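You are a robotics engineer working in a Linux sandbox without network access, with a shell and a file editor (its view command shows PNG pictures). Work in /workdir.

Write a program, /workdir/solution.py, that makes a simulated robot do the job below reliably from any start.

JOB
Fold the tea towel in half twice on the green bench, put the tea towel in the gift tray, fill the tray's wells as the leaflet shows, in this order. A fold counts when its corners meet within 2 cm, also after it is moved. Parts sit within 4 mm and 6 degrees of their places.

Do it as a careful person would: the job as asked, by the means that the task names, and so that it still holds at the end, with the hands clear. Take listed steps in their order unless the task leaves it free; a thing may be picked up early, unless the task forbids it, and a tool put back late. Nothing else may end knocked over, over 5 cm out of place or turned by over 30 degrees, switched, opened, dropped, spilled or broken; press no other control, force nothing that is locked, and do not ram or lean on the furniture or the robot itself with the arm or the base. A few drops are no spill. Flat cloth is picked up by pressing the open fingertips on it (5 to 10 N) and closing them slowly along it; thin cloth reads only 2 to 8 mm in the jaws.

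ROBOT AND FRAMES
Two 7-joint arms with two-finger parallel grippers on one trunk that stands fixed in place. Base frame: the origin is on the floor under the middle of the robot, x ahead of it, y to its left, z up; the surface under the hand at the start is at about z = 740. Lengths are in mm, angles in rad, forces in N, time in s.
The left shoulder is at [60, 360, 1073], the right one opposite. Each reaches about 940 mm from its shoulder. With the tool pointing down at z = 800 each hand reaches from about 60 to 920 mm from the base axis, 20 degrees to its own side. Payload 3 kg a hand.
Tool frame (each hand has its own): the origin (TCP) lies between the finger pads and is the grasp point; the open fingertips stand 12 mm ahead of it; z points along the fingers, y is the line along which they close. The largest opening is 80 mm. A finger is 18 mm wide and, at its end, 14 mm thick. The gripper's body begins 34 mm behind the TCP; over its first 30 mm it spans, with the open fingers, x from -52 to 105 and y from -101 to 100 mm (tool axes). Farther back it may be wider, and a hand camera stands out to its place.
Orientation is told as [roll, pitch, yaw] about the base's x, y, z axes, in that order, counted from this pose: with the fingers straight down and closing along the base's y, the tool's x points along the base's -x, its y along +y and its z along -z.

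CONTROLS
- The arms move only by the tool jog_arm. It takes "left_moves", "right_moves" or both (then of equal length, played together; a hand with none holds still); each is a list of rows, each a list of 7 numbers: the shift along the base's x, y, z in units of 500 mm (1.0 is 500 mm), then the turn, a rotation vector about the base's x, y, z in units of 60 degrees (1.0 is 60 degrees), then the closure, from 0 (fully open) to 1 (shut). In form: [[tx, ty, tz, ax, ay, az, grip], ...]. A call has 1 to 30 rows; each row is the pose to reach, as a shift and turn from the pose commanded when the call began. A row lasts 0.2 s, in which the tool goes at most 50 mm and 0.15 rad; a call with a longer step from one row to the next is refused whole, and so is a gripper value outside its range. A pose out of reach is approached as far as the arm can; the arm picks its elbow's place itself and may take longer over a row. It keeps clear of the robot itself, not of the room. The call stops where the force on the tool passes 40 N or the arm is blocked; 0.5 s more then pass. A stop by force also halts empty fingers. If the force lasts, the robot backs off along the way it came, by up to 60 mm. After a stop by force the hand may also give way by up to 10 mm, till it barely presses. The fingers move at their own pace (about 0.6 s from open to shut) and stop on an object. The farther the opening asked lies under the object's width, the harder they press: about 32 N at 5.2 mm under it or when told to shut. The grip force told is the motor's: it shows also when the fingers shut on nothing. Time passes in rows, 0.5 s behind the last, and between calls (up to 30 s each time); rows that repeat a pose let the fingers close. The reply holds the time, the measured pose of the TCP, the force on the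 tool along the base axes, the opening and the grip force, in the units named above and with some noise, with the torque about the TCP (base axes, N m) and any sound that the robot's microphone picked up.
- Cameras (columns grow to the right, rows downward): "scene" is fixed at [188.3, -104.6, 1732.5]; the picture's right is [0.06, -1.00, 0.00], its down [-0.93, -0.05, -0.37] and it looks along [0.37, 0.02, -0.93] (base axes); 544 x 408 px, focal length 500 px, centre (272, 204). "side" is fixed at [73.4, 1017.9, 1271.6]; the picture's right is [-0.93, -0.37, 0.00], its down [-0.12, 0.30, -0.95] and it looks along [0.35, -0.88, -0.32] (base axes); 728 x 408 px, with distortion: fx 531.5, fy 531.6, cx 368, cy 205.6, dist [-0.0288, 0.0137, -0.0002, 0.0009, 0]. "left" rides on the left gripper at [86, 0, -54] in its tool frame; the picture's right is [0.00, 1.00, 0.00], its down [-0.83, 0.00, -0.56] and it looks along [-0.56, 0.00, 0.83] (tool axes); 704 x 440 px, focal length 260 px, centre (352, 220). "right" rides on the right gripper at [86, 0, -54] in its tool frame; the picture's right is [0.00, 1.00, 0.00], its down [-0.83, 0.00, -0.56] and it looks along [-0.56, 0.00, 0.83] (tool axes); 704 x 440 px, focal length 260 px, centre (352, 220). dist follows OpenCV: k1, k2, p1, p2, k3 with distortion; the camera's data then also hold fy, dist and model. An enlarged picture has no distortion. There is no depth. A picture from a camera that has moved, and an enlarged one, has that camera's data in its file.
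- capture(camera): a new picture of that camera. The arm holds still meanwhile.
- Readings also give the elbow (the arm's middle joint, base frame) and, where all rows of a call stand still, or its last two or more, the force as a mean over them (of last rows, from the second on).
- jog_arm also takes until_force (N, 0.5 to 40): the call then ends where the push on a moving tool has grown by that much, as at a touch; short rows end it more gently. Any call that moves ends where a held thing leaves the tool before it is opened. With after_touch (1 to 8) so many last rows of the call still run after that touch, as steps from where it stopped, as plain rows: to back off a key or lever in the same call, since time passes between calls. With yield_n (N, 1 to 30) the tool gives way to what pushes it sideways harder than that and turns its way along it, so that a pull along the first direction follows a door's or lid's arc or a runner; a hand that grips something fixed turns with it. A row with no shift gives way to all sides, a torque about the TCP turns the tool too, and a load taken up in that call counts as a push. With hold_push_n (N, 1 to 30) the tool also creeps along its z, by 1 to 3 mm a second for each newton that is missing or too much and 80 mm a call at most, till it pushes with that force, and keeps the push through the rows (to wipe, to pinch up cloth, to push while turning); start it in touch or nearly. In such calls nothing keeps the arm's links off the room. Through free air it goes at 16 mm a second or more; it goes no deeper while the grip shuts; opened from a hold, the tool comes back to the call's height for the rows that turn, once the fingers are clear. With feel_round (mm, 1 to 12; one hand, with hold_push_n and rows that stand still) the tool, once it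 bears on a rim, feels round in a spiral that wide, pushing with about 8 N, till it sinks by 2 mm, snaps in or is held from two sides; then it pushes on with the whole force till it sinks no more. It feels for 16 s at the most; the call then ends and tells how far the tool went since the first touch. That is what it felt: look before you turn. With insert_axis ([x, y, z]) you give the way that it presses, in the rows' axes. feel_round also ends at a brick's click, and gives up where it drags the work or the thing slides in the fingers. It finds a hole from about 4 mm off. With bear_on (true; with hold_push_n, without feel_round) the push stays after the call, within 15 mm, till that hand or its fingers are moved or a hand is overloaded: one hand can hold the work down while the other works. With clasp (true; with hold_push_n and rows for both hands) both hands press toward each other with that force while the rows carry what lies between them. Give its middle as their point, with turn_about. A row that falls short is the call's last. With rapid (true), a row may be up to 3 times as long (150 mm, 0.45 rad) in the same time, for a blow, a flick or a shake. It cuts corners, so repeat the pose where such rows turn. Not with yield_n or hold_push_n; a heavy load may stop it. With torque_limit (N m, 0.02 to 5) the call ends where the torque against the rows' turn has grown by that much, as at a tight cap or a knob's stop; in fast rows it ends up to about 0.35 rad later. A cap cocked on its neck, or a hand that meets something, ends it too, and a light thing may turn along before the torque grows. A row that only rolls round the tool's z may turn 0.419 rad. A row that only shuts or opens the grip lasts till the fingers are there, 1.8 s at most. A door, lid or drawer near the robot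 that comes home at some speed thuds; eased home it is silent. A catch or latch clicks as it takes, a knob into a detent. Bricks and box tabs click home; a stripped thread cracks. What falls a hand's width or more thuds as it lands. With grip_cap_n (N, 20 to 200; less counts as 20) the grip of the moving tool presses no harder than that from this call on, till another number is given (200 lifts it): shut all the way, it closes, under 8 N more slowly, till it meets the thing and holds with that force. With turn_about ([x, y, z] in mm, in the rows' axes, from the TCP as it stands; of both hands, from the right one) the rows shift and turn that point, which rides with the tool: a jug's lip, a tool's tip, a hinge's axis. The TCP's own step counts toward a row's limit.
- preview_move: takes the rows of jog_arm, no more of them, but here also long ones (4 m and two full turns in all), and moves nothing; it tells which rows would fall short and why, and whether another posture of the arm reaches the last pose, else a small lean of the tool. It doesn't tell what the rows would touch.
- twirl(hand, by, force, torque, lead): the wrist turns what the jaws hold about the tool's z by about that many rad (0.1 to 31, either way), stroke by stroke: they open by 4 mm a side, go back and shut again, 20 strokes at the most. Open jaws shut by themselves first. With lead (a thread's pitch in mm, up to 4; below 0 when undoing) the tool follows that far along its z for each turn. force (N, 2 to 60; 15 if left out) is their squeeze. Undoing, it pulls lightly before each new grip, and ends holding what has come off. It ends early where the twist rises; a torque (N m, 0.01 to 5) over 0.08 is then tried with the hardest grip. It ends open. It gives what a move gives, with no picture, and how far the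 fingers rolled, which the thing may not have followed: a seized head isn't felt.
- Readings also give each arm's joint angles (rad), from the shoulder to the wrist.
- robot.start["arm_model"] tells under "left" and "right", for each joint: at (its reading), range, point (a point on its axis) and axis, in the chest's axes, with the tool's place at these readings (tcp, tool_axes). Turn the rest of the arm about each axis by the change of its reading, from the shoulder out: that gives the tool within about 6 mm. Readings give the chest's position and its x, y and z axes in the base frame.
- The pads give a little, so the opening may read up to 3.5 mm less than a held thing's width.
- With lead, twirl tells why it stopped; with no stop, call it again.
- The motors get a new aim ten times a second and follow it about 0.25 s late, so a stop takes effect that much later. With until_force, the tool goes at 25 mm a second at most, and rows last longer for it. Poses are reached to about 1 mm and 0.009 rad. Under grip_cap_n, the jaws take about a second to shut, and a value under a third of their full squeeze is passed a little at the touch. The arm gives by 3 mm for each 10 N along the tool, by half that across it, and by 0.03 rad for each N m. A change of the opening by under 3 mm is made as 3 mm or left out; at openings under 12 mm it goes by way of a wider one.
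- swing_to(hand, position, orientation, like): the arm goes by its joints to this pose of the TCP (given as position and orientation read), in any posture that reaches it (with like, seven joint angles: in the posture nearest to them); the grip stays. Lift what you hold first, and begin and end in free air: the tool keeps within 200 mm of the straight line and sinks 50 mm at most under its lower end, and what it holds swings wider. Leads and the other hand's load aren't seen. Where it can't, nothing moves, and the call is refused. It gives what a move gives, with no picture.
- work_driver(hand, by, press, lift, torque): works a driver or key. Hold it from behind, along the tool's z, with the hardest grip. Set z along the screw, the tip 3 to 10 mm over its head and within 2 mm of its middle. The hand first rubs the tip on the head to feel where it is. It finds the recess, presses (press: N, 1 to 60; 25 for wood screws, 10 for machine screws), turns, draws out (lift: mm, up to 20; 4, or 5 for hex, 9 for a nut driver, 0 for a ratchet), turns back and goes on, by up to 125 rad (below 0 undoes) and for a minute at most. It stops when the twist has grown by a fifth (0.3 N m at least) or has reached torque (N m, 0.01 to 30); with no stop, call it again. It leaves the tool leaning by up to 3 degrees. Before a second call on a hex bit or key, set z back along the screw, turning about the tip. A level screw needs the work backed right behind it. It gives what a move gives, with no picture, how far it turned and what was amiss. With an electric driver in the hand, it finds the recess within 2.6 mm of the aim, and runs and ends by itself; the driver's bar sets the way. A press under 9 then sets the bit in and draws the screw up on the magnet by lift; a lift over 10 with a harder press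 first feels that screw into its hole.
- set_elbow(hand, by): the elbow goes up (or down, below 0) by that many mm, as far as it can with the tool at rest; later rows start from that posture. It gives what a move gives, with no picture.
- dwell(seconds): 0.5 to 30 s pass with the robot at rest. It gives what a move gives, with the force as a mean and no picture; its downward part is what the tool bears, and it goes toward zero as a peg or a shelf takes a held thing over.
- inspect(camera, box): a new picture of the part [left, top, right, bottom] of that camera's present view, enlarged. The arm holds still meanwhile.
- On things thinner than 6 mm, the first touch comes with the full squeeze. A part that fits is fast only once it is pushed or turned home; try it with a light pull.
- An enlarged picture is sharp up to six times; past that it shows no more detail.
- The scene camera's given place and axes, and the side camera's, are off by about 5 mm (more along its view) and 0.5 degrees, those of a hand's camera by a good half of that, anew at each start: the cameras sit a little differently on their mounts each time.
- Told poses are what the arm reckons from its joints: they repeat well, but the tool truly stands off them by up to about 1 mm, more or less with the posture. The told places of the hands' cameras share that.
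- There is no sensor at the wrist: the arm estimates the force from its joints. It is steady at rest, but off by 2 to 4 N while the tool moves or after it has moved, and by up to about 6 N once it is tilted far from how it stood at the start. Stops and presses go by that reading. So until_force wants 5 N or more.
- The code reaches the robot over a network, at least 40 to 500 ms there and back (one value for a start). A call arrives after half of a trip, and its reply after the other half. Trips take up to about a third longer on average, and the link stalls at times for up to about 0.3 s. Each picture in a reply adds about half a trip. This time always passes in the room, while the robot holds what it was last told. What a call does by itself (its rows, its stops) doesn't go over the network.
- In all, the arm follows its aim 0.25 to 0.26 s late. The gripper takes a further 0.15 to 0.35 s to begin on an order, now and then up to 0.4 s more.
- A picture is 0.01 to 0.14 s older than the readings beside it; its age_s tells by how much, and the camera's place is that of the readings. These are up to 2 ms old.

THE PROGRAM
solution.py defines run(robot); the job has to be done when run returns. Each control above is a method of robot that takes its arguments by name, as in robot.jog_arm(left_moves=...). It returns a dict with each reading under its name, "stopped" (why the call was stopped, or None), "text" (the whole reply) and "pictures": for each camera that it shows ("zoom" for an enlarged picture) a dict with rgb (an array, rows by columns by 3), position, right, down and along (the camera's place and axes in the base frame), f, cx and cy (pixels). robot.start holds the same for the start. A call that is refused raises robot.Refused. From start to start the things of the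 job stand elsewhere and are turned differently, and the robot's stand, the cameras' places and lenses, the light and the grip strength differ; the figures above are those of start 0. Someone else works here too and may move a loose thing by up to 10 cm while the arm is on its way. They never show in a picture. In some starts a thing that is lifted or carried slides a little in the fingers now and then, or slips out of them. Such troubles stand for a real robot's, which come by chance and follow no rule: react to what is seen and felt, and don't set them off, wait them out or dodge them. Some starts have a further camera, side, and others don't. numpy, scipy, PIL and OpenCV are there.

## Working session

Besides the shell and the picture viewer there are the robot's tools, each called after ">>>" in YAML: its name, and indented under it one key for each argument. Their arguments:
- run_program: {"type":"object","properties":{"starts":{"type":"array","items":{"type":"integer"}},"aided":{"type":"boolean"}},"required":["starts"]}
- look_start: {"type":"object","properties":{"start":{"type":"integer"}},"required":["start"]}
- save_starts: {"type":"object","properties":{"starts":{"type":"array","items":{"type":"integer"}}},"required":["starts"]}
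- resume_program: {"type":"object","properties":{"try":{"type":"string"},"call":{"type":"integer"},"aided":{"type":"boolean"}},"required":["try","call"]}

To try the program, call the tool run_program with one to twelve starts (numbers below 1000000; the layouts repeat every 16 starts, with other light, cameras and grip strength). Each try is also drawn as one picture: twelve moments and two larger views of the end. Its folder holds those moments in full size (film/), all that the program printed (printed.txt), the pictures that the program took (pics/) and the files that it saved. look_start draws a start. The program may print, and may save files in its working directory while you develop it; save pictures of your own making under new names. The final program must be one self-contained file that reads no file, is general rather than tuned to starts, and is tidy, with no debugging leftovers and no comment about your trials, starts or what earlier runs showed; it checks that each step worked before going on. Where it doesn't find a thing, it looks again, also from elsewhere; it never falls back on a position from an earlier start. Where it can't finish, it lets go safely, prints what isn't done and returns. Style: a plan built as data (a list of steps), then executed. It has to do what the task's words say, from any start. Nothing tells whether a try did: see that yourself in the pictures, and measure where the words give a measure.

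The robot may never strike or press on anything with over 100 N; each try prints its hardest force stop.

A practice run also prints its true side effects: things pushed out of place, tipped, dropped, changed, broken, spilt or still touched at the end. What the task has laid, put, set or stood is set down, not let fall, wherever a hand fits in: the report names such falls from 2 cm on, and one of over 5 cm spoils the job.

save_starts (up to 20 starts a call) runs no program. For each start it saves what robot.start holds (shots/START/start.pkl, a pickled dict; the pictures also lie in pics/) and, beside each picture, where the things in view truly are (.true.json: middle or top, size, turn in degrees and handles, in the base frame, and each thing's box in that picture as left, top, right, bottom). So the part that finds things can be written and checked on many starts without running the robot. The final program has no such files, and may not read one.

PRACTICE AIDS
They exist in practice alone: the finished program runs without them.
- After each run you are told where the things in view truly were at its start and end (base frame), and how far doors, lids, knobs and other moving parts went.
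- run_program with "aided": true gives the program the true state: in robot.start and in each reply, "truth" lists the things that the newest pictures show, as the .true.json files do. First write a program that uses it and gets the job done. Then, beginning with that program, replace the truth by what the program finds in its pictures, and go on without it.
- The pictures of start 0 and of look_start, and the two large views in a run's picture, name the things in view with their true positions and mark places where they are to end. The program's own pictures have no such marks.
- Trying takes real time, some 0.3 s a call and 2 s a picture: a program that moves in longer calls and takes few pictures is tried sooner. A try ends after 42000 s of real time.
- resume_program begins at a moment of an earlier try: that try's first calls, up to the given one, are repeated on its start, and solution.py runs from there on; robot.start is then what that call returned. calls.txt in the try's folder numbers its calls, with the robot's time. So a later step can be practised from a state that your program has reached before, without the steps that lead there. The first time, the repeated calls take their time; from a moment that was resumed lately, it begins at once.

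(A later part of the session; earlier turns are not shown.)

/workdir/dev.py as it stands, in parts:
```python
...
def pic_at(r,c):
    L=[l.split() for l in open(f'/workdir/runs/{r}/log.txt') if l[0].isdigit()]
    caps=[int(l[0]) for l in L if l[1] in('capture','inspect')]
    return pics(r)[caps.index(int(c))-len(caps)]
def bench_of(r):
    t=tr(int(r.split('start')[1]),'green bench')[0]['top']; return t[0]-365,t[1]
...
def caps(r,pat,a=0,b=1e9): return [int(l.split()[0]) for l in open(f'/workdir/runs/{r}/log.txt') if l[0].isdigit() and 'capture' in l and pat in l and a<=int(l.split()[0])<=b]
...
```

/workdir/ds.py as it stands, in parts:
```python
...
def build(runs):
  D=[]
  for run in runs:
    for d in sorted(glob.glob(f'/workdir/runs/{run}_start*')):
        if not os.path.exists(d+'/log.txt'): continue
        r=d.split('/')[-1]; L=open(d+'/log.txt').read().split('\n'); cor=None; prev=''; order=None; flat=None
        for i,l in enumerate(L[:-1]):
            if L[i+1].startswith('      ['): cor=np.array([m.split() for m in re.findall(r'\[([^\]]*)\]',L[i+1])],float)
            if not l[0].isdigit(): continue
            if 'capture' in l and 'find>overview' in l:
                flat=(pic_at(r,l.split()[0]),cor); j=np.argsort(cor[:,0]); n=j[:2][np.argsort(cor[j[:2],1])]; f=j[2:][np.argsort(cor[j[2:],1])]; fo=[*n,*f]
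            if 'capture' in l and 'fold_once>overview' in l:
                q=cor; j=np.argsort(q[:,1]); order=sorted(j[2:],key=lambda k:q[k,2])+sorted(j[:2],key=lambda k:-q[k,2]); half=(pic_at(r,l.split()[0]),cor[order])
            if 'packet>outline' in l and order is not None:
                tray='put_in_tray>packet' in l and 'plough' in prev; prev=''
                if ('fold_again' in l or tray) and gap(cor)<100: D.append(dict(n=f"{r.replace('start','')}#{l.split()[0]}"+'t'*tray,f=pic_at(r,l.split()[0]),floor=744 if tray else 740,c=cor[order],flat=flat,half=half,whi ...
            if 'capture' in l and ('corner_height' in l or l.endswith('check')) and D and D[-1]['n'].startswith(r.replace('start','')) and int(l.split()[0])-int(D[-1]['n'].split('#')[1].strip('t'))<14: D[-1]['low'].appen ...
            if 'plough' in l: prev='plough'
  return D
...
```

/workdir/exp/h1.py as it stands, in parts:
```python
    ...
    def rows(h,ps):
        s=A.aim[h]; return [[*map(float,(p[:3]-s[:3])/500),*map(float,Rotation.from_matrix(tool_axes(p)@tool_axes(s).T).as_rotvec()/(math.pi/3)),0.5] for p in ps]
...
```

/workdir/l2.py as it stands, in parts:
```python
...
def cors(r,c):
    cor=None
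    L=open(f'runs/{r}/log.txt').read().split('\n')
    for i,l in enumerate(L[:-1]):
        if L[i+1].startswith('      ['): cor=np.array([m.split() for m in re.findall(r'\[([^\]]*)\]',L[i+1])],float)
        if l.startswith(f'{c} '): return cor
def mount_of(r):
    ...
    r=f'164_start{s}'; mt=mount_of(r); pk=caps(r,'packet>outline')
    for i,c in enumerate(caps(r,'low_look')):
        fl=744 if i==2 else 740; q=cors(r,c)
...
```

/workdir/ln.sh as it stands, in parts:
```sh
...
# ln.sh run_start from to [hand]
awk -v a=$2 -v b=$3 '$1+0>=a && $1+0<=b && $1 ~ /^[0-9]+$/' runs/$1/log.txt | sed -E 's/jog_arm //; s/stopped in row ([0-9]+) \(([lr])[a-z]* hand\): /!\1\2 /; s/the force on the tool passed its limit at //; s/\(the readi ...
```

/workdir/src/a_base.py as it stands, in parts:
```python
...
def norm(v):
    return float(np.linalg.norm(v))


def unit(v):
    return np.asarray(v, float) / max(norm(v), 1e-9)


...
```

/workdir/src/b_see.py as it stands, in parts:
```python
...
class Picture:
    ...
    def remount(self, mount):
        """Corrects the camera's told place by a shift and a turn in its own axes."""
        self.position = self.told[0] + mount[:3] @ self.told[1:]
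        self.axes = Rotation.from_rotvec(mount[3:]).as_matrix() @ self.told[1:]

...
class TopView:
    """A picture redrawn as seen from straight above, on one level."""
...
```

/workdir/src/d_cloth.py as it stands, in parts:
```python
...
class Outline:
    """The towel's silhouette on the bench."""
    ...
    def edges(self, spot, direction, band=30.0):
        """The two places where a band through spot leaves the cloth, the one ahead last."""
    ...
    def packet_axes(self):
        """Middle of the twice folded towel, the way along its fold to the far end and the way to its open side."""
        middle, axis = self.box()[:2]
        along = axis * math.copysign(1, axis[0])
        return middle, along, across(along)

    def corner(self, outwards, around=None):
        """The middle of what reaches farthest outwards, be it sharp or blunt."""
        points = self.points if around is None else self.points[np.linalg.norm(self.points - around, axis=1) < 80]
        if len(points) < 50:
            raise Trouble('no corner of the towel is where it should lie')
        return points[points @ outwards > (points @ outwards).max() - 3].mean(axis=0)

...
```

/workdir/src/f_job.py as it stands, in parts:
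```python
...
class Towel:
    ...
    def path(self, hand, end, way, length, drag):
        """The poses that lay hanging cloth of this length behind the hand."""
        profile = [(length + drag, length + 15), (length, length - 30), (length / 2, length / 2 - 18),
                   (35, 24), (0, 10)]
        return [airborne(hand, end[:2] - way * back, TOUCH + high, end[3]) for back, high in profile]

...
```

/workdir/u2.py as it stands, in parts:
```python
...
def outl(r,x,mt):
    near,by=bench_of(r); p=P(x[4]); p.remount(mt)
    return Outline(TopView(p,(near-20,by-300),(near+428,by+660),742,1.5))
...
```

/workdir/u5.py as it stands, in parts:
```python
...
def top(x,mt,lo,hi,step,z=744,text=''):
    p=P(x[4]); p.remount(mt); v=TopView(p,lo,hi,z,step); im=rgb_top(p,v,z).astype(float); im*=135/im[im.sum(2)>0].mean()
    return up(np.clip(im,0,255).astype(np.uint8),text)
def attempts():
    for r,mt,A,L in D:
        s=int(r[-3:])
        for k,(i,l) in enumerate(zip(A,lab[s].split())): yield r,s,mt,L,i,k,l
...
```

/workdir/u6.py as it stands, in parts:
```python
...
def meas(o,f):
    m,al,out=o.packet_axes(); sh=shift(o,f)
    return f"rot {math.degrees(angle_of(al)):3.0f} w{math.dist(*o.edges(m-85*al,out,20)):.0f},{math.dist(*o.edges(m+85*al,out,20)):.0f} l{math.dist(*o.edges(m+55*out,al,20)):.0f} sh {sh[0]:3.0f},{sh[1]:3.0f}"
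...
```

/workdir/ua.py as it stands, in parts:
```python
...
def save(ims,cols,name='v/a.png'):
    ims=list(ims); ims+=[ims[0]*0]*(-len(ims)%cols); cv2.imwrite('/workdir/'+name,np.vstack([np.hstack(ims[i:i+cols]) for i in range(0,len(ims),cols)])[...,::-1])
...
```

View /workdir/v/a.png

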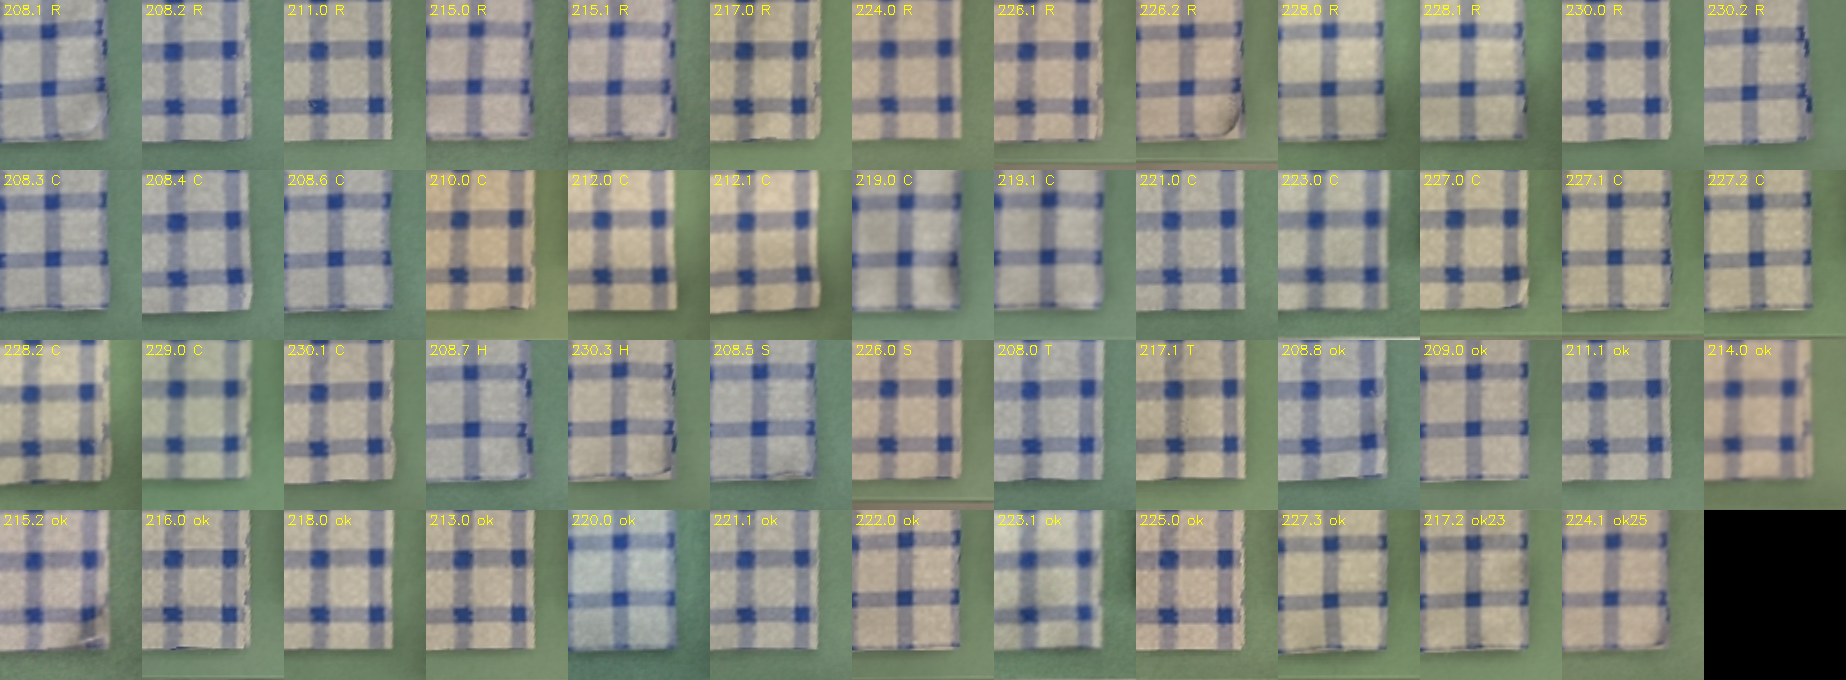

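```bash
cd /workdir; grep -n -A42 'fold_again>take_side>come_down\|take_side>come_down' runs/166_start161/log.txt | head -44 | cut -c1-190 | sed 's/ J[-0-9.,]*//g'; cat > u7.py <<'E'
import glob,re,numpy as np,sys
def calls(d):
    L=open(d+'/log.txt').read().split('\n'); cor=None; out=[]
    for i,l in enumerate(L[:-1]):
        if not l or not l[0].isdigit(): continue
        if L[i+1].startswith('      ['): cor=np.array([m.split() for m in re.findall(r'\[([^\]]*)\]',L[i+1])],float)
        m=re.search(r'\| r \[([^\]]*)\] F\[([^\]]*)\] w([\d.]*)',l)
        out.append((l.split()[2] if len(l.split())>2 else '',cor,np.array(m[1].split(),float) if m else None,float(m[3]) if m else 0))
    return out
if __name__=='__main__':
  for d in sorted(sum((glob.glob(f'runs/{p}_*') for p in sys.argv[1:]),[])):
    C=calls(d)
    for i,c in enumerate(C):
        if c[0].endswith('rake>press>touch_down') and 'rake' not in C[i-1][0]:
            q=C[i-1][1]; k=np.argsort(q[:,1]); o=sorted(k[2:],key=lambda j:q[j,2])+sorted(k[:2],key=lambda j:-q[j,2]); q=q[o]
            S=C[i:i+22]; f=lambda s,n=0:[x for x in S if x[0].endswith(s)][n]
            try: st=[f('take_side>rake'),f('fold_again>follow',0),f('fold_again>follow',1),f('fold_again>follow',2),f('stroke_down>rise')]
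            except IndexError: continue
            g=lambda v:','.join(f'{x:.0f}' for x in v)
            print(d[7:].replace('_start',':'),f'w{st[0][3]:4}','bot',g([s[1][o[0],1]-q[0,1] for s in st]),'| in jaws y',g(st[0][1][o[2:],1]-st[0][2][1]),'z',g(st[0][1][o[2:],2]-st[0][2][2]),'| laid',g(st[3][1][o[2:],1]-q[0,1]),'end',g(st[4][1][o[2:],1]-st[4][1][o[0],1]))
E
python u7.py 163 164 165 166 | sort -t w -k2 -n
```

```text
310:232 jog_arm take_side>come_down>travel t=527  | l [527 61 951] F[1 -0 -0] w43.1 | r [391 -114 950] F[-1 -1 1] w50.1
311:233 jog_arm take_side>come_down>follow t=530  | l [552 -27 760] F[1 0 2] w43.1 | r [367 -25 758] F[-2 -1 0] w50.1
312-234 jog_arm rake>press>touch_down t=533 stopped in row 8 (right hand): the force on the tool changed by as much as was asked; the commanded pose now lies on the row's line, as far along 
313-      [346 288 747] [349 -37 745] [349 -42 742] [346 286 744] open 0.5 top 747.0
314-235 jog_arm rake>press>touch_down t=534  | l [552 -28 755] F[-0 0 7] w43.1 | r [367 -25 756] F[-0 -1 4] w50.1
315-236 jog_arm take_side>rake>press t=539  | l [552 -9 756] F[0 -2 11] w3.4 | r [368 -2 756] F[1 -5 13] w5.3
316-      [348 281 747] [354 -4 744] [356 -4 741] [348 280 744] open 0.46 top 760.0
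317-237 jog_arm fold_again>take_side>rake t=540  | l [552 -2 773] F[0 0 1] w3.1 | r [367 3 774] F[-0 -1 2] w4.8
318-      [348 287 746] [353 2 762] [355 2 759] [348 286 744] open 0.46 top 777.0
319-## #237 540s  rake [3.1, 4.8] 332
320-238 jog_arm fold_again>fold_again>follow t=542  | l [555 126 856] F[0 -2 1] w3.1 | r [369 128 858] F[1 -1 1] w4.8
321-      [348 286 746] [355 125 846] [356 125 843] [348 284 744] open 0.3 top 861.0
322-239 jog_arm fold_again>fold_again>follow t=545  | l [552 259 772] F[-1 -1 1] w3.1 | r [365 250 774] F[2 -1 1] w4.8
323-      [346 285 747] [351 244 764] [353 244 761] [346 283 744] open 0.25 top 778.0
324-240 jog_arm fold_again>fold_again>set_jaws t=546  | l [553 259 773] F[3 -1 -0] w40.0 | r [364 250 774] F[-1 -1 1] w39.8
325-      [348 285 746] [364 248 778] [367 246 771] [348 284 744] open 0.25 top 782.0
326-241 jog_arm fold_again>fold_again>follow t=548  | l [552 295 831] F[2 0 1] w80.1 | r [364 286 832] F[-2 0 -2] w79.8
327-      [348 285 744] [350 286 759] [355 277 759] [348 284 742] open 0.25 top 767.0
328-## #241 548s  >laid y1,2,-7 x0,2,7 z2,4,19,19 GAP 20
329-242 jog_arm fold_again>stroke_down>follow t=550  | l [553 242 761] F[0 0 1] w0.0 | r [365 235 762] F[-2 -0 1] w0.0
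330-243 jog_arm stroke_down>press>touch_down t=553 stopped in row 10 (left hand): the force on the tool changed by as much as was asked; the commanded pose now lies on the row's line, as far
331-244 jog_arm stroke_down>press>touch_down t=555  | l [554 243 757] F[1 -1 4] w0.0 | r [365 235 758] F[-3 -3 12] w0.0
332-245 jog_arm fold_again>stroke_down>press t=558  | l [553 274 757] F[1 -2 8] w70.3 | r [364 268 758] F[0 -2 9] w70.6
333-      [347 285 744] [348 292 751] [352 282 754] [347 283 742] open 0.26 top 763.0
334-246 jog_arm fold_again>stroke_down>rise t=559  | l [552 276 804] F[2 -1 1] w70.3 | r [363 267 804] F[-0 -1 -1] w70.6
335-247 jog_arm fold_again>fold_again>part t=561  | l [560 384 1003] F[1 -0 -0] w80.1 | r [356 123 1003] F[-0 0 -0] w80.1
336-248 jog_arm fold_again>packet>travel t=566  | l [379 661 1080] F[0 -0 0] w80.1 | r [458 153 965] F[-0 -2 0] w80.1
337-249 capture fold_again>packet>outline
338-## #249 566s  >fold y2,9,-1 x0,2,5 z2,4,11,13 GAP 13
339-## #249 566s second 244x171 w169,166 l227,238 GAP 13 [[-2,-2,2],[-2,0,4],[0,6,11],[3,-4,13]] 
340-## #249 566s  >neat True
341-250 jog_arm check>corner_height>travel t=569  | l [379 661 1080] F[0 -1 -0] w80.1 | r [363 173 797] F[-0 0 1] w80.1
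342-251 capture check>corner_height>outline
343-## #251 569s  >height 12.1
344-252 jog_arm fold_again>check>travel t=572  | l [379 661 1080] F[1 1 1] w80.1 | r [357 73 785] F[-1 -1 -0] w80.1
345-253 capture fold_again>check
346-254 jog_arm fold_again>check>travel t=575  | l [379 661 1080] F[1 -1 2] w80.1 | r [487 158 797] F[-2 -0 0] w80.1
347-255 capture fold_again>check
348-256 jog_arm fold_again>check>travel t=577  | l [379 661 1080] F[0 -0 1] w80.1 | r [484 287 797] F[-0 -1 1] w80.1
349-257 capture fold_again>check
350-258 jog_arm fold_again>check>travel t=579  | l [379 661 1080] F[2 -0 1] w80.1 | r [572 287 785] F[-2 0 -0] w80.1
351-259 capture fold_again>check
352-260 jog_arm take_stock>survey>travel t=581  | l [379 661 1080] F[2 -0 1] w80.1 | r [572 287 786] F[-2 0 0] w80.1
353-261 jog_arm take_stock>survey>travel t=587  | l [379 661 1080] F[1 0 2] w80.1 | r [462 -424 1099] F[-1 -1 2] w80.1
3:142 w 1.9 bot -5,-6,-5,-5,-11 | in jaws y 0,-39 z 2,-21 | laid -1,-24 end 6,-9
3:132 w 2.9 bot -9,-10,-10,-9,5 | in jaws y 0,-35 z -8,-18 | laid -32,-209 end -26,-204
3:142 w 2.9 bot -1,-1,0,0,-6 | in jaws y 2,0 z 18,-2 | laid 4,-19 end 6,-9
6:157 w 3.0 bot -7,-8,-6,-6,-10 | in jaws y 0,-1 z 5,-7 | laid -4,-8 end 2,3
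3:137 w 3.1 bot -5,-5,-4,-4,-11 | in jaws y -1,0 z -15,-14 | laid -23,-25 end -4,-11
6:163 w 3.1 bot 0,0,2,3,2 | in jaws y 3,0 z 21,-15 | laid 9,-15 end 7,-6
3:128 w 3.4 bot -7,-7,-1,2,0 | in jaws y 0,1 z -10,-4 | laid 9,-2 end 20,6
4:133 w 3.4 bot -10,-10,-9,-9,-12 | in jaws y 0,0 z -4,-10 | laid 17,-20 end 37,2
4:142 w 3.4 bot -13,-13,-5,-5,39 | in jaws y 0,1 z -7,-7 | laid 2,-24 end 0,-40
6:133 w 3.4 bot -14,-14,-7,-6,-6 | in jaws y 0,0 z -6,-9 | laid 10,-11 end 29,4
3:142 w 3.8 bot -5,-6,-2,-3,-6 | in jaws y 0,-1 z -10,-14 | laid -9,-17 end 1,-10
5:152 w 3.9 bot -6,-6,-6,-6,-9 | in jaws y 0,-1 z -11,-15 | laid -7,-15 end 4,0
3:130 w 4.0 bot -4,-5,-7,-7,-13 | in jaws y -1,-2 z 2,-16 | laid -5,-22 end 4,-3
4:144 w 4.1 bot -5,-5,-7,-7,-7 | in jaws y -1,-1 z -7,-16 | laid -6,-10 end 10,4
3:131 w 4.2 bot -5,-5,-5,-5,-8 | in jaws y -1,0 z -9,-15 | laid -19,-22 end 3,-6
3:142 w 4.3 bot -5,-5,-6,-6,-2 | in jaws y -1,-2 z 2,-17 | laid -8,-22 end 3,2
3:140 w 4.4 bot -5,-5,-6,-6,-4 | in jaws y -2,-2 z -11,-15 | laid -3,-5 end 8,6
3:132 w 4.5 bot -3,-4,-3,-3,3 | in jaws y -1,-1 z -8,-14 | laid -16,-16 end -3,-5
5:161 w 4.5 bot -4,-5,-5,-5,-8 | in jaws y -1,-1 z 6,-17 | laid -4,-14 end 4,-7
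6:117 w 4.6 bot -4,-5,-5,-6,-1 | in jaws y -2,-1 z -7,-14 | laid -7,-16 end 4,-4
5:154 w 4.8 bot -5,-5,-5,-4,-8 | in jaws y -1,-2 z -8,-16 | laid -6,-19 end 6,-1
6:161 w 4.8 bot 0,-2,-3,-2,-3 | in jaws y -1,-1 z -12,-15 | laid 0,-9 end 9,-1
3:138 w 4.9 bot -2,-2,-3,-2,-7 | in jaws y -1,-2 z 5,-19 | laid -3,-14 end 1,0
4:138 w 4.9 bot -4,-5,-6,-6,-5 | in jaws y -1,-1 z 5,-17 | laid -1,-7 end 6,3
5:167 w 5.0 bot -6,-7,-1,-1,-6 | in jaws y -1,-1 z -7,-15 | laid -12,-26 end -1,-14
3:139 w 5.1 bot -3,-4,-3,-3,-5 | in jaws y -2,-2 z 4,-18 | laid -8,-23 end -3,-11
4:132 w 5.1 bot -2,-3,-4,-4,-4 | in jaws y -1,-1 z 4,-18 | laid 0,-14 end 6,-2
5:158 w 5.1 bot -5,-5,-5,-4,-7 | in jaws y -1,-1 z -10,-16 | laid -1,-9 end 7,2
3:135 w 5.3 bot -4,-6,-6,-6,-2 | in jaws y -1,-1 z -10,-15 | laid -20,-21 end 3,-5
5:159 w 5.3 bot -10,-10,-10,-10,-10 | in jaws y -1,-1 z -9,-15 | laid -12,-13 end 9,4
5:153 w 5.4 bot -2,-3,-2,-2,-5 | in jaws y -1,-1 z -8,-15 | laid -8,-11 end -3,-8
5:156 w 5.4 bot -4,-4,-4,-3,-8 | in jaws y -2,-2 z 5,-17 | laid -2,-10 end 1,-6
5:162 w 5.8 bot -3,-6,-6,-6,-7 | in jaws y -2,-2 z -9,-15 | laid -7,-13 end 5,-5
3:127 w 6.7 bot -8,-10,-11,-9,-5 | in jaws y -2,-1 z -9,-17 | laid -5,-16 end 11,1
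3:135 w 8.3 bot -5,-5,-3,-2,2 | in jaws y -4,-4 z -9,-15 | laid -8,-14 end 3,-3
3:128 w 8.4 bot -4,-4,-4,-4,-5 | in jaws y 9,-2 z 14,-15 | laid -4,-22 end 1,-7
5:163 w 8.4 bot -2,-2,-1,-1,-3 | in jaws y -2,-2 z -7,-15 | laid -4,-17 end 3,-6
3:139 w11.5 bot -6,-6,-6,-6,-10 | in jaws y -3,-38 z 11,-29 | laid -6,-216 end 2,-204
6:162 w11.7 bot -4,-5,-5,-5,-10 | in jaws y -3,-6 z 11,-16 | laid -10,-211 end -6,-199
3:133 w11.8 bot -4,-4,-5,-5,-10 | in jaws y -5,-44 z 4,-32 | laid -2,-173 end 5,24
6:167 w12.2 bot -2,-2,-2,-2,-7 | in jaws y -5,-28 z 8,-32 | laid -11,-190 end -6,-164
```

```bash
cd /workdir; for d in runs/16[3456]_*; do grep -E '^##.*( rake \[[0-9]*\.| rake \[[0-9][0-9],|>fold|second [0-9]|>tray)' $d/log.txt 2>/dev/null | cut -d' ' -f4- | sed 's/ \[\[.*//; s/second [0-9x]* //; s/>tray.*GAP/T/; s/\] [0-9]*$/]/' | tr '\n' '|' | sed 's/| rake \[\([0-9]*\.\)/\n rake [\1/g' | grep '>fold' | sed "s/^/${d#runs/16}/; s/_start/:/; s/GAPS* //g; s/ rake//g; s/>fold//"; done | awk -F'|' '{print $3, "|", $1, $2, $4}' | sort | cut -c1-100; for r in 166_start133 164_start142; do grep -A9 'take_side>come_down>follow' runs/$r/log.txt | head -10 | sed 's/ J[-0-9.,]*//g; s/the force on the tool[^|]*//' | cut -c1-170; done; diff old/src_164/g_fold.py old/src_165/g_fold.py | cut -c1-140 | head -30
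```

```text
 T 11 | 4:138 [2.9, 4.9]   y1,6,3 x0,-4,1 z1,3,2,11 11 
 T 17 | 4:132 [3.2, 5.1]   y2,6,-2 x1,4,8 z1,2,5,14 15 
 T 17 | 4:144 [2.6, 4.1]   y-1,10,4 x2,7,14 z1,3,9,10 17 
 T 53 | 4:133 [3.0, 3.4]   y-15,37,2 x-5,7,1 z1,3,11,6 54 
 T 68 | 4:142 [3.4, 3.4]   y-4,0,-40 x-1,8,16 z3,4,16,17 45 
w150,148 l234,143 3 25 [110,-178,4] [-1,-3,1] | 3:132 [2.6, 2.9]   y-3,-26,-204 x-1,6,116 z4,5,10,14
w162,165 l227,229 7 9 [-149,158,6] [-2,2,6] | 6:167 [3.0, 12.2]   y2,-6,-164 x-2,-5,144 z1,7,7,1 7 a
w164,168 l226,236 14 | 3:142 [2.9, 4.3]   y3,3,2 x1,2,3 z1,2,4,15 14  T 17
w165,162 l233,232 15 | 5:153 [4.3, 5.4]   y-1,-3,-8 x1,-11,-7 z1,6,9,11 15 a26 k2.4 N444 F449 R309 L
w165,166 l233,238 19 | 3:130 [2.3, 4.0]   y4,4,-3 x0,15,11 z1,5,12,15 19 a27 k2.2 N446 F442 R309 L30
w165,170 l230,235 15 | 3:140 [3.4, 4.4]   y2,8,6 x-1,-7,-4 z1,3,12,12 15 a29 k2.2 N449 F447 R316 L31
w166,161 l228,232 22 | 5:167 [3.3, 5.0]   y-1,-1,-14 x0,0,1 z1,3,12,18 22  T 23
w166,161 l230,205 2 10 [126,-193,4] [0,1,2] | 6:162 [3.1, 11.7]   y1,-6,-199 x0,-8,118 z1,3,2,6 2 a2
w166,165 l226,231 16 | 3:131 [3.1, 4.2]   y-3,3,-6 x0,1,1 z1,6,17,14 16  T 22
w166,170 l233,235 15 | 5:152 [3.1, 3.9]   y1,4,0 x0,-14,-8 z4,6,8,10 15 a28 k2.4 N443 F449 R312 L306
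w167,163 l230,237 12 | 5:161 [2.8, 4.5]   y-1,4,-7 x0,-4,-5 z1,3,3,7 12  T 12
w167,164 l223,231 22 | 3:142 [7.0, 2.9]   y7,6,-9 x-1,-1,14 z3,6,8,8 22 a26 k2.2 N449 F433 R299 L313
w167,165 l227,234 12 | 6:117 [2.9, 4.6]   y-2,3,-5 x2,-3,3 z1,3,10,11 12  T 14
w167,167 l230,234 10 | 5:158 [3.0, 5.1]   y2,6,2 x1,-7,0 z3,5,7,10 10  T 6 
w167,167 l232,239 16 | 6:163 [3.1, 3.1]   y0,6,-7 x0,-3,-4 z1,3,3,12 16  T 25
w168,163 l230,235 14 | 5:156 [2.4, 5.4]   y2,1,-6 x1,-7,-6 z1,2,3,11 14  T 11
w168,166 l229,237 15 | 5:154 [3.9, 4.8]   y1,6,-2 x2,-6,-2 z1,4,13,13 15  T 16
w168,171 l230,237 15 | 6:157 [3.0, 3.0]   y-2,2,3 x4,10,-3 z1,4,1,9 15  T 7 
w169,163 l223,232 34 | 3:133 [3.0, 11.8]   y-2,5,24 x0,-3,21 z1,3,5,10 34  T 16
w169,166 l226,237 16 | 3:127 [3.0, 6.7]   y-3,11,1 x-4,2,6 z1,2,6,8 16  T 26
w169,166 l227,238 13 | 6:161 [3.1, 4.8]   y2,9,-1 x0,2,5 z2,4,11,13 13  T 8 
w169,168 l226,232 16 | 3:138 [3.8, 4.9]   y2,1,0 x1,2,12 z1,2,4,12 16  T 15
w170,161 l225,233 22 | 3:137 [2.9, 3.1]   y3,-4,-11 x1,7,6 z1,5,21,17 22  T 24
w170,168 l232,234 11 | 5:163 [2.4, 8.4]   y0,3,-6 x0,-5,-3 z2,3,11,11 11  T 16
w170,169 l226,233 10 | 3:135 [3.2, 8.3]   y2,3,-3 x-1,1,3 z5,7,13,14 10  T 12
w170,173 l232,235 17 | 5:162 [2.9, 5.8]   y-1,5,-5 x-3,-14,-9 z1,2,9,13 17  T 20
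w171,160 l225,237 17 | 3:135 [3.0, 5.3]   y-2,3,-5 x1,8,5 z1,4,16,12 17  T 19
w171,168 l227,237 20 | 5:159 [2.8, 5.3]   y-3,9,4 x-2,2,5 z1,2,18,10 20 a27 k2.2 N446 F444 R310 L311
w171,171 l227,232 16 | 3:139 [3.0, 5.1]   y-1,-3,-11 x-1,-2,0 z1,6,6,12 16  T 10
w172,162 l228,199 4 6 [114,-204,2] [5,-1,3] | 3:139 [2.3, 11.5]   y3,2,-204 x2,7,114 z1,2,5,3 4 a28 
w172,168 l230,235 21 | 3:128 [3.0, 8.4]   y1,1,-6 x1,6,12 z3,4,5,19 21 a27 k2.2 N449 F441 R307 L315 
w174,166 l228,231 18 | 3:142 [3.6, 3.8]   y-1,1,-10 x-2,3,8 z1,5,18,13 18 a27 k2.3 N448 F438 R307 L3
w174,168 l230,233 15 | 3:132 [3.5, 4.5]   y2,-3,-5 x0,-1,1 z1,4,16,15 15 a27 k2.2 N445 F445 R317 L31
w174,172 l226,233 26 | 3:128 [3.0, 3.4]   y-3,20,6 x-2,6,2 z1,4,12,4 26 a28 k2.4 N446 F435 R310 L299
w183,176 l223,231 37 | 6:133 [3.0, 3.4]   y-6,29,4 x-7,-3,-6 z1,4,14,3 37  T 41
218 jog_arm take_side>come_down>follow t=570  | l [597 -73 758] F[0 -1 1] w42.9 | r [412 -70 758] F[-1 -0 1] w50.2
219 jog_arm rake>press>touch_down t=573  | l [598 -74 755] F[-0 0 10] w43.3 | r [413 -70 755] F[-1 -2 11] w49.8
220 jog_arm take_side>rake>press t=578  | l [597 -56 756] F[-2 -4 13] w3.4 | r [414 -46 756] F[2 -5 12] w3.4
      [400 -46 747] [396 226 741] [388 218 746] [399 -46 750] open 0.45 top 766.0
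221 jog_arm fold_again>take_side>rake t=580  | l [596 -48 772] F[-2 -3 -1] w3.0 | r [412 -42 773] F[1 -2 -0] w3.4
      [398 -42 764] [396 227 741] [388 220 746] [397 -42 767] open 0.44 top 783.0
## #221 580s  rake [3.0, 3.4] 380
222 jog_arm fold_again>fold_again>follow t=582  | l [601 79 855] F[-1 -3 0] w2.7 | r [415 81 857] F[1 -2 -0] w3.0
      [401 81 847] [396 227 741] [388 220 746] [400 81 851] open 0.28 top 866.0
223 jog_arm fold_again>fold_again>follow t=585  | l [599 211 772] F[-3 -2 0] w2.7 | r [411 202 774] F[2 -2 2] w3.0
239 jog_arm take_side>come_down>follow t=564  | l [595 23 759] F[0 -0 2] w43.0 | r [409 28 758] F[0 0 -0] w49.9
240 jog_arm rake>press>touch_down t=566  | l [596 23 755] F[-1 1 7] w43.2 | r [410 29 755] F[-1 -1 11] w49.7
      [391 17 741] [392 342 745] [392 340 747] [391 15 747] open 0.52 top 748.0
241 jog_arm take_side>rake>press t=571  | l [596 41 755] F[-4 -3 13] w4.1 | r [411 52 756] F[2 -4 12] w3.6
      [396 52 748] [392 330 745] [390 326 746] [394 51 749] open 0.46 top 764.0
242 jog_arm fold_again>take_side>rake t=573  | l [595 49 773] F[-1 0 -0] w3.4 | r [409 56 772] F[1 -0 -1] w3.4
      [394 57 765] [390 329 745] [388 325 746] [392 56 765] open 0.44 top 781.0
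## #242 573s  rake [3.4, 3.4]
243 jog_arm towel_test>fold_again>follow t=575  | l [601 174 856] F[-0 1 1] w2.9 | r [414 178 856] F[0 2 -0] w3.4
      [399 178 848] [390 329 745] [388 325 747] [397 177 848] open 0.31 top 864.0
7,8d6
<     LIP = vec(-2, -2)
<     STROKE = 70
41c39
<     def take_side(self, outline):
---
>     def take_side(self, outline, slack):
43,53c41,48
<         towel = self.towel
<         for bites in self.BITES, self.BITES + 5, self.BITES + 10:
<             inwards = outline.box()[1]
<             spots = self.along_side(outline, across(inwards), (bites - 8) / 2, (20, 22))
<             ends = [outline.edges(spot, inwards, 20)[1] - lip * inwards - 8 * across(inwards)
<                     for spot, lip in zip(spots, bites + self.LIP)]
<             pair = Pair.through(*spots, 0.2)
<             self.arms.opening.update(right=bites[0] + 8, left=bites[1] + 8)
<             towel.come_down(pair, None, -0.02)
<             if towel.rake(inwards) and self.arms.width('right') > 2.85:
<                 return pair._replace(middle=pair.middle + 23 * inwards), Pair.through(*ends, pair.lean).closer(-1)
---
>         towel, inwards = self.towel, outline.box()[1]
>         spots = self.along_side(outline, across(inwards), (self.BITES - 8) / 2, (20, 22))
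>         ends = [outline.edges(spot, inwards, 20)[1] - (bite - 2) * inwards + 3 * across(inwards)
>                 for spot, bite in zip(spots, self.BITES)]
>         pair = Pair.through(*spots, 0.2)
>         self.arms.opening.update(right=self.BITES[0] + 8, left=self.BITES[1] + 8)
>         towel.come_down(pair, None, -0.02)
>         if not (towel.rake(inwards) and 3.7 - 0.2 * slack < self.arms.width('right') < 10.5 + slack):
57,58c52,53
<             outline = towel.overview(self.crease - (40, 0))
```

```bash
cd /workdir; ls runs/169_start224 runs/169_start224/film | head -20 | tr '\n' ' '; cat > u8.py <<'E'
from u6 import *
from l2 import mount_of,cors
from multiprocessing import Pool
def height(o,lo,floor):
    m,al,out=o.packet_axes(); spot,level=m-92*al,floor+4; e=[];s=[]
    for seen in o,lo:
        e.append(seen.edges(spot,out,12)[1]@out); s.append((e[-1]-seen.view.eye[:2]@out)/(seen.view.eye[2]-level))
    return 4+(e[1]-e[0])/(s[1]-s[0])
def ol(f,mt,r,floor):
    near,by=bench_of(r); p=P(f); p.remount(mt)
    return Outline(TopView(p,(near-20,by-(500 if floor>741 else 200)),(near+428,by+(0 if floor>741 else 500)),floor+4,1.0))
def aided(r):
    R=[]; T=caps(r,'put_in_tray>packet>outline')
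    if not T: return R
    mt=mount_of(r)
    for c in T:
        fl=max(k for k in caps(r,'find>overview') if k<c); nxt=[k for k in caps(r,'corner_height')+caps(r,'low_look') if c<k<c+4]
        R.append((r,mt,pic_at(r,fl),pic_at(r,c),pic_at(r,nxt[0]) if nxt else None,cors(r,c)))
    return R
TR={213:[[445,-187,752],[452,-176,745],[450,-176,749],[447,-175,756]],220:[[331,-179,753],[336,-182,759],[335,-193,760],[333,-181,751]],221:[[386,-249,755],[384,-239,747],[382,-236,749],[386,-236,758]],222:[[438,-79,746],[434,-79,751],[430,-83,754],[439,-81,745]],223:[[378,-105,754],[368,-94,745],[366,-94,748],[379,-92,756]],224:[[386,-240,746],[400,-242,748],[404,-235,759],[386,-246,746]],225:[[385,-140,754],[380,-135,745],[378,-131,746],[387,-128,753]],227:[[487,-191,751],[483,-191,759],[476,-205,752],[485,-192,750]]}
if __name__=='__main__':
    S=sum(Pool(2).map(aided,[os.path.basename(d) for d in sorted(glob.glob('runs/16[3456]_*'))],1),[])
    for r,s,mt,L,i,k,l in attempts():
        if l[0]=='o' and s in TR:
            j=[j for j in range(i+4,i+22) if 1010<L[j][2][2]<1025 and L[j][2][1]<bench_of(r)[1]-300][0]; S.append((r,mt,L[i][4],L[j][4],L[j+1][4],np.array(TR[s],float)))
    pickle.dump(S,open('data/tray.pkl','wb')); rows=[]
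    for r,mt,ff,fo,fl,q in S:
        f=outl(r,(0,0,0,0,ff),mt); o=ol(fo,mt,r,744); h=height(o,ol(fl,mt,r,744),744) if fl else 0
        g=max(norm(a-b) for a in q for b in q); _,al,out=o.packet_axes(); c=o.corner(unit(out-al))
        rows.append((g,f"{g:3.0f} {r[2:].replace('_start',':')} spread {np.ptp(q,axis=0).astype(int)} {meas(o,f)} h{h:.0f}",top((0,0,0,0,fo),mt,c-(30,90),c+(90,30),.6,748,f'{r[-3:]} {g:.0f}')[:200,:200]))
    rows.sort(key=lambda a:a[0]); print('\n'.join(a[1] for a in rows)); save([a[2] for a in rows],9)
E
time python u8.py
```

```text
runs/169_start224: calls.txt film film.png pics printed.txt solution.py  runs/169_start224/film: 00_0s.png 01_50s.png 02_108s.png 03_182s.png 04_297s.png 05_468s.png 06_782s.png 07_973s.png 08_1209s.png 09_1489s.png 10_1833s.png Traceback (most recent call last):
  File "/workdir/u8.py", line 28, in <module>
    f=outl(r,(0,0,0,0,ff),mt); o=ol(fo,mt,r,744); h=height(o,ol(fl,mt,r,744),744) if fl else 0
                                 ~~^^^^^^^^^^^^^
  File "/workdir/u8.py", line 11, in ol
    return Outline(TopView(p,(near-20,by-(500 if floor>741 else 200)),(near+428,by+(0 if floor>741 else 500)),floor+4,1.0))
  File "/workdir/src/d_cloth.py", line 19, in __init__
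    raise Trouble('the towel is not in view')
dev.Trouble: the towel is not in view

real	0m9.236s
user	0m14.871s
sys	0m1.948s
```

View /workdir/v/a.png

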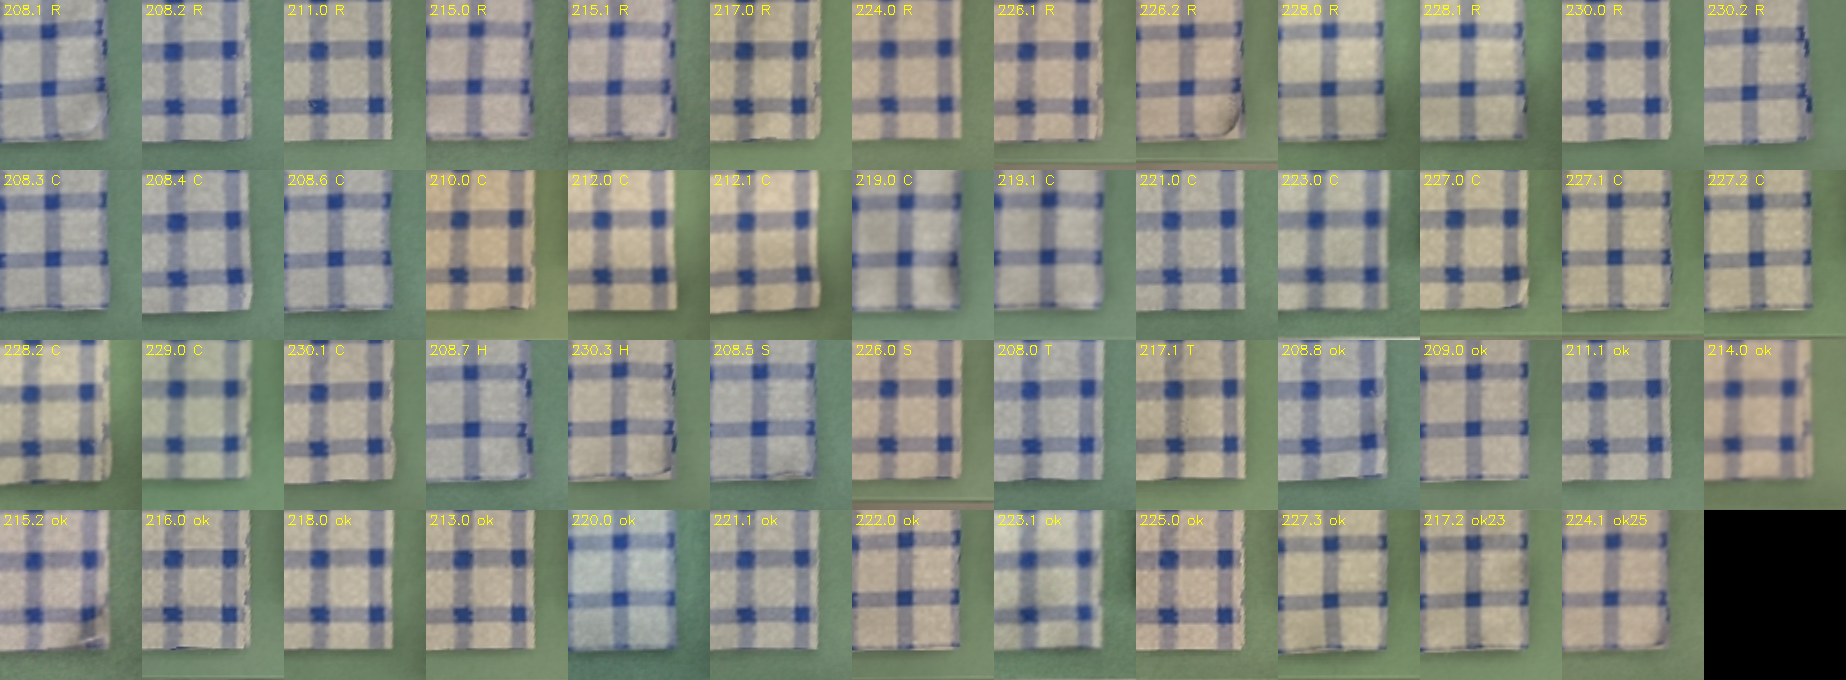

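```bash
cd /workdir; cat > u9.py <<'E'
from u8 import *
S=pickle.load(open('data/tray.pkl','rb')); rows=[]
for r,mt,ff,fo,fl,q in S:
  try:
    f=outl(r,(0,0,0,0,ff),mt); o=ol(fo,mt,r,744); h=height(o,ol(fl,mt,r,744),744) if fl else 0
    g=max(norm(a-b) for a in q for b in q); _,al,out=o.packet_axes(); c=o.corner(unit(out-al))
    im=top((0,0,0,0,fo),mt,c-(30,90),c+(90,30),.6,748,f'{r[-3:]} {g:.0f}')[:200,:200].copy()
    rows.append((g,f"{g:3.0f} {r[2:].replace('_start',':')} spread {np.ptp(q,axis=0).astype(int)} {meas(o,f)} h{h:.0f}",im))
  except Trouble as e: print(r,fo[-14:],e)
rows.sort(key=lambda a:a[0]); print('\n'.join(a[1] for a in rows)); save([a[2] for a in rows],9)
E
time python u9.py
```

```text
163_start127 /500_right.png the towel is not in view
163_start131 /544_right.png the towel is not in view
163_start133 /284_right.png the towel is not in view
163_start135 /315_right.png the towel is not in view
163_start135 /632_right.png the towel is not in view
163_start137 /492_right.png the towel is not in view
163_start138 /337_right.png the towel is not in view
163_start139 /312_right.png the towel is not in view
163_start140 /317_right.png the towel is not in view
163_start142 /673_right.png the towel is not in view
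165_start154 /360_right.png the towel is not in view
165_start156 /584_right.png the towel is not in view
165_start158 /421_right.png the towel is not in view
165_start161 /290_right.png the towel is not in view
165_start162 /360_right.png the towel is not in view
165_start163 /342_right.png the towel is not in view
165_start167 /362_right.png the towel is not in view
166_start117 /302_right.png the towel is not in view
166_start133 /303_right.png the towel is not in view
166_start157 /387_right.png the towel is not in view
166_start161 /318_right.png the towel is not in view
166_start163 /384_right.png the towel is not in view
  6 5:158 spread [3 5 6] rot   4 w170,165 l230 sh   0, -2 h10
  7 6:157 spread [6 2 6] rot  -1 w162,162 l233 sh  -0, -8 h10
  8 6:161 spread [2 6 7] rot  -0 w166,155 l229 sh  -2, -2 h12
 10 3:139 spread [ 3 10  6] rot   8 w142,154 l232 sh  -0, -3 h0
 11 4:138 spread [ 3  7 10] rot   1 w168,159 l230 sh   1, -2 h13
 11 5:156 spread [8 6 6] rot   3 w165,153 l235 sh  -1, -5 h9
 12 5:161 spread [7 9 7] rot   3 w166,159 l237 sh  -3, -2 h12
 12 3:135 spread [ 8 11 10] rot   5 w172,159 l234 sh   3,  2 h0
 13 9:222 spread [9 4 9] rot   3 w164,161 l232 sh  -2, -5 h10
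 14 6:117 spread [ 2 13 10] rot   5 w171,167 l230 sh   0,  5 h10
 14 9:225 spread [ 9 12  9] rot   8 w169,169 l233 sh  -1,  4 h12
 15 9:213 spread [ 7 12 11] rot   1 w172,143 l233 sh  -2,  5 h12
 15 9:221 spread [ 4 13 11] rot   2 w169,160 l231 sh   1,  7 h14
 15 3:138 spread [11  8 10] rot   5 w168,167 l232 sh   4,  4 h0
 16 5:154 spread [ 3  4 15] rot   3 w167,160 l231 sh  -2, -2 h14
 16 3:133 spread [13 10  8] rot  -6 w159,149 l231 sh   7, -5 h0
 16 9:220 spread [ 5 14  9] rot   3 w173,159 l230 sh   1,  7 h12
 16 5:163 spread [ 7 12 10] rot   2 w175,167 l239 sh  -0,  6 h15
 17 3:142 spread [ 3  4 17] rot   0 w164,163 l228 sh   1, -5 h0
 17 4:132 spread [13 17  6] rot   7 w175,164 l236 sh   6,  8 h13
 17 4:144 spread [14 11  8] rot   6 w168,161 l237 sh   9,  5 h12
 17 9:223 spread [13 13 11] rot   5 w150,172 l237 sh   4,  4 h11
 18 9:227 spread [11 14  9] rot   2 w167,160 l238 sh   3,  4 h16
 19 3:135 spread [ 8 10 17] rot  -1 w173,160 l230 sh   1,  5 h0
 20 5:162 spread [15 16 10] rot   4 w172,163 l237 sh  -1,  3 h13
 22 3:131 spread [12 10 18] rot   7 w167,170 l233 sh   5,  8 h0
 23 5:167 spread [ 5 16 17] rot   6 w148,164 l233 sh   1, -2 h13
 24 3:137 spread [11 11 21] rot   7 w165,165 l236 sh   5,  6 h0
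 25 9:224 spread [18 11 13] rot   2 w161,159 l237 sh   8, -6 h14
 25 3:127 spread [20 18  6] rot   6 w174,168 l245 sh  14,  5 h0
 25 6:163 spread [13 21  6] rot  -0 w164,155 l240 sh   1,  1 h8
 41 6:133 spread [14 38 13] rot   3 w184,166 l231 sh  -1,  9 h12
 53 4:133 spread [12 50 12] rot   3 w194,170 l229 sh  -5, 17 h12
 68 4:142 spread [13 67  5] rot   2 w185,171 l224 sh -11,-10 h10
real	0m12.643s
user	0m15.826s
sys	0m0.844s
```

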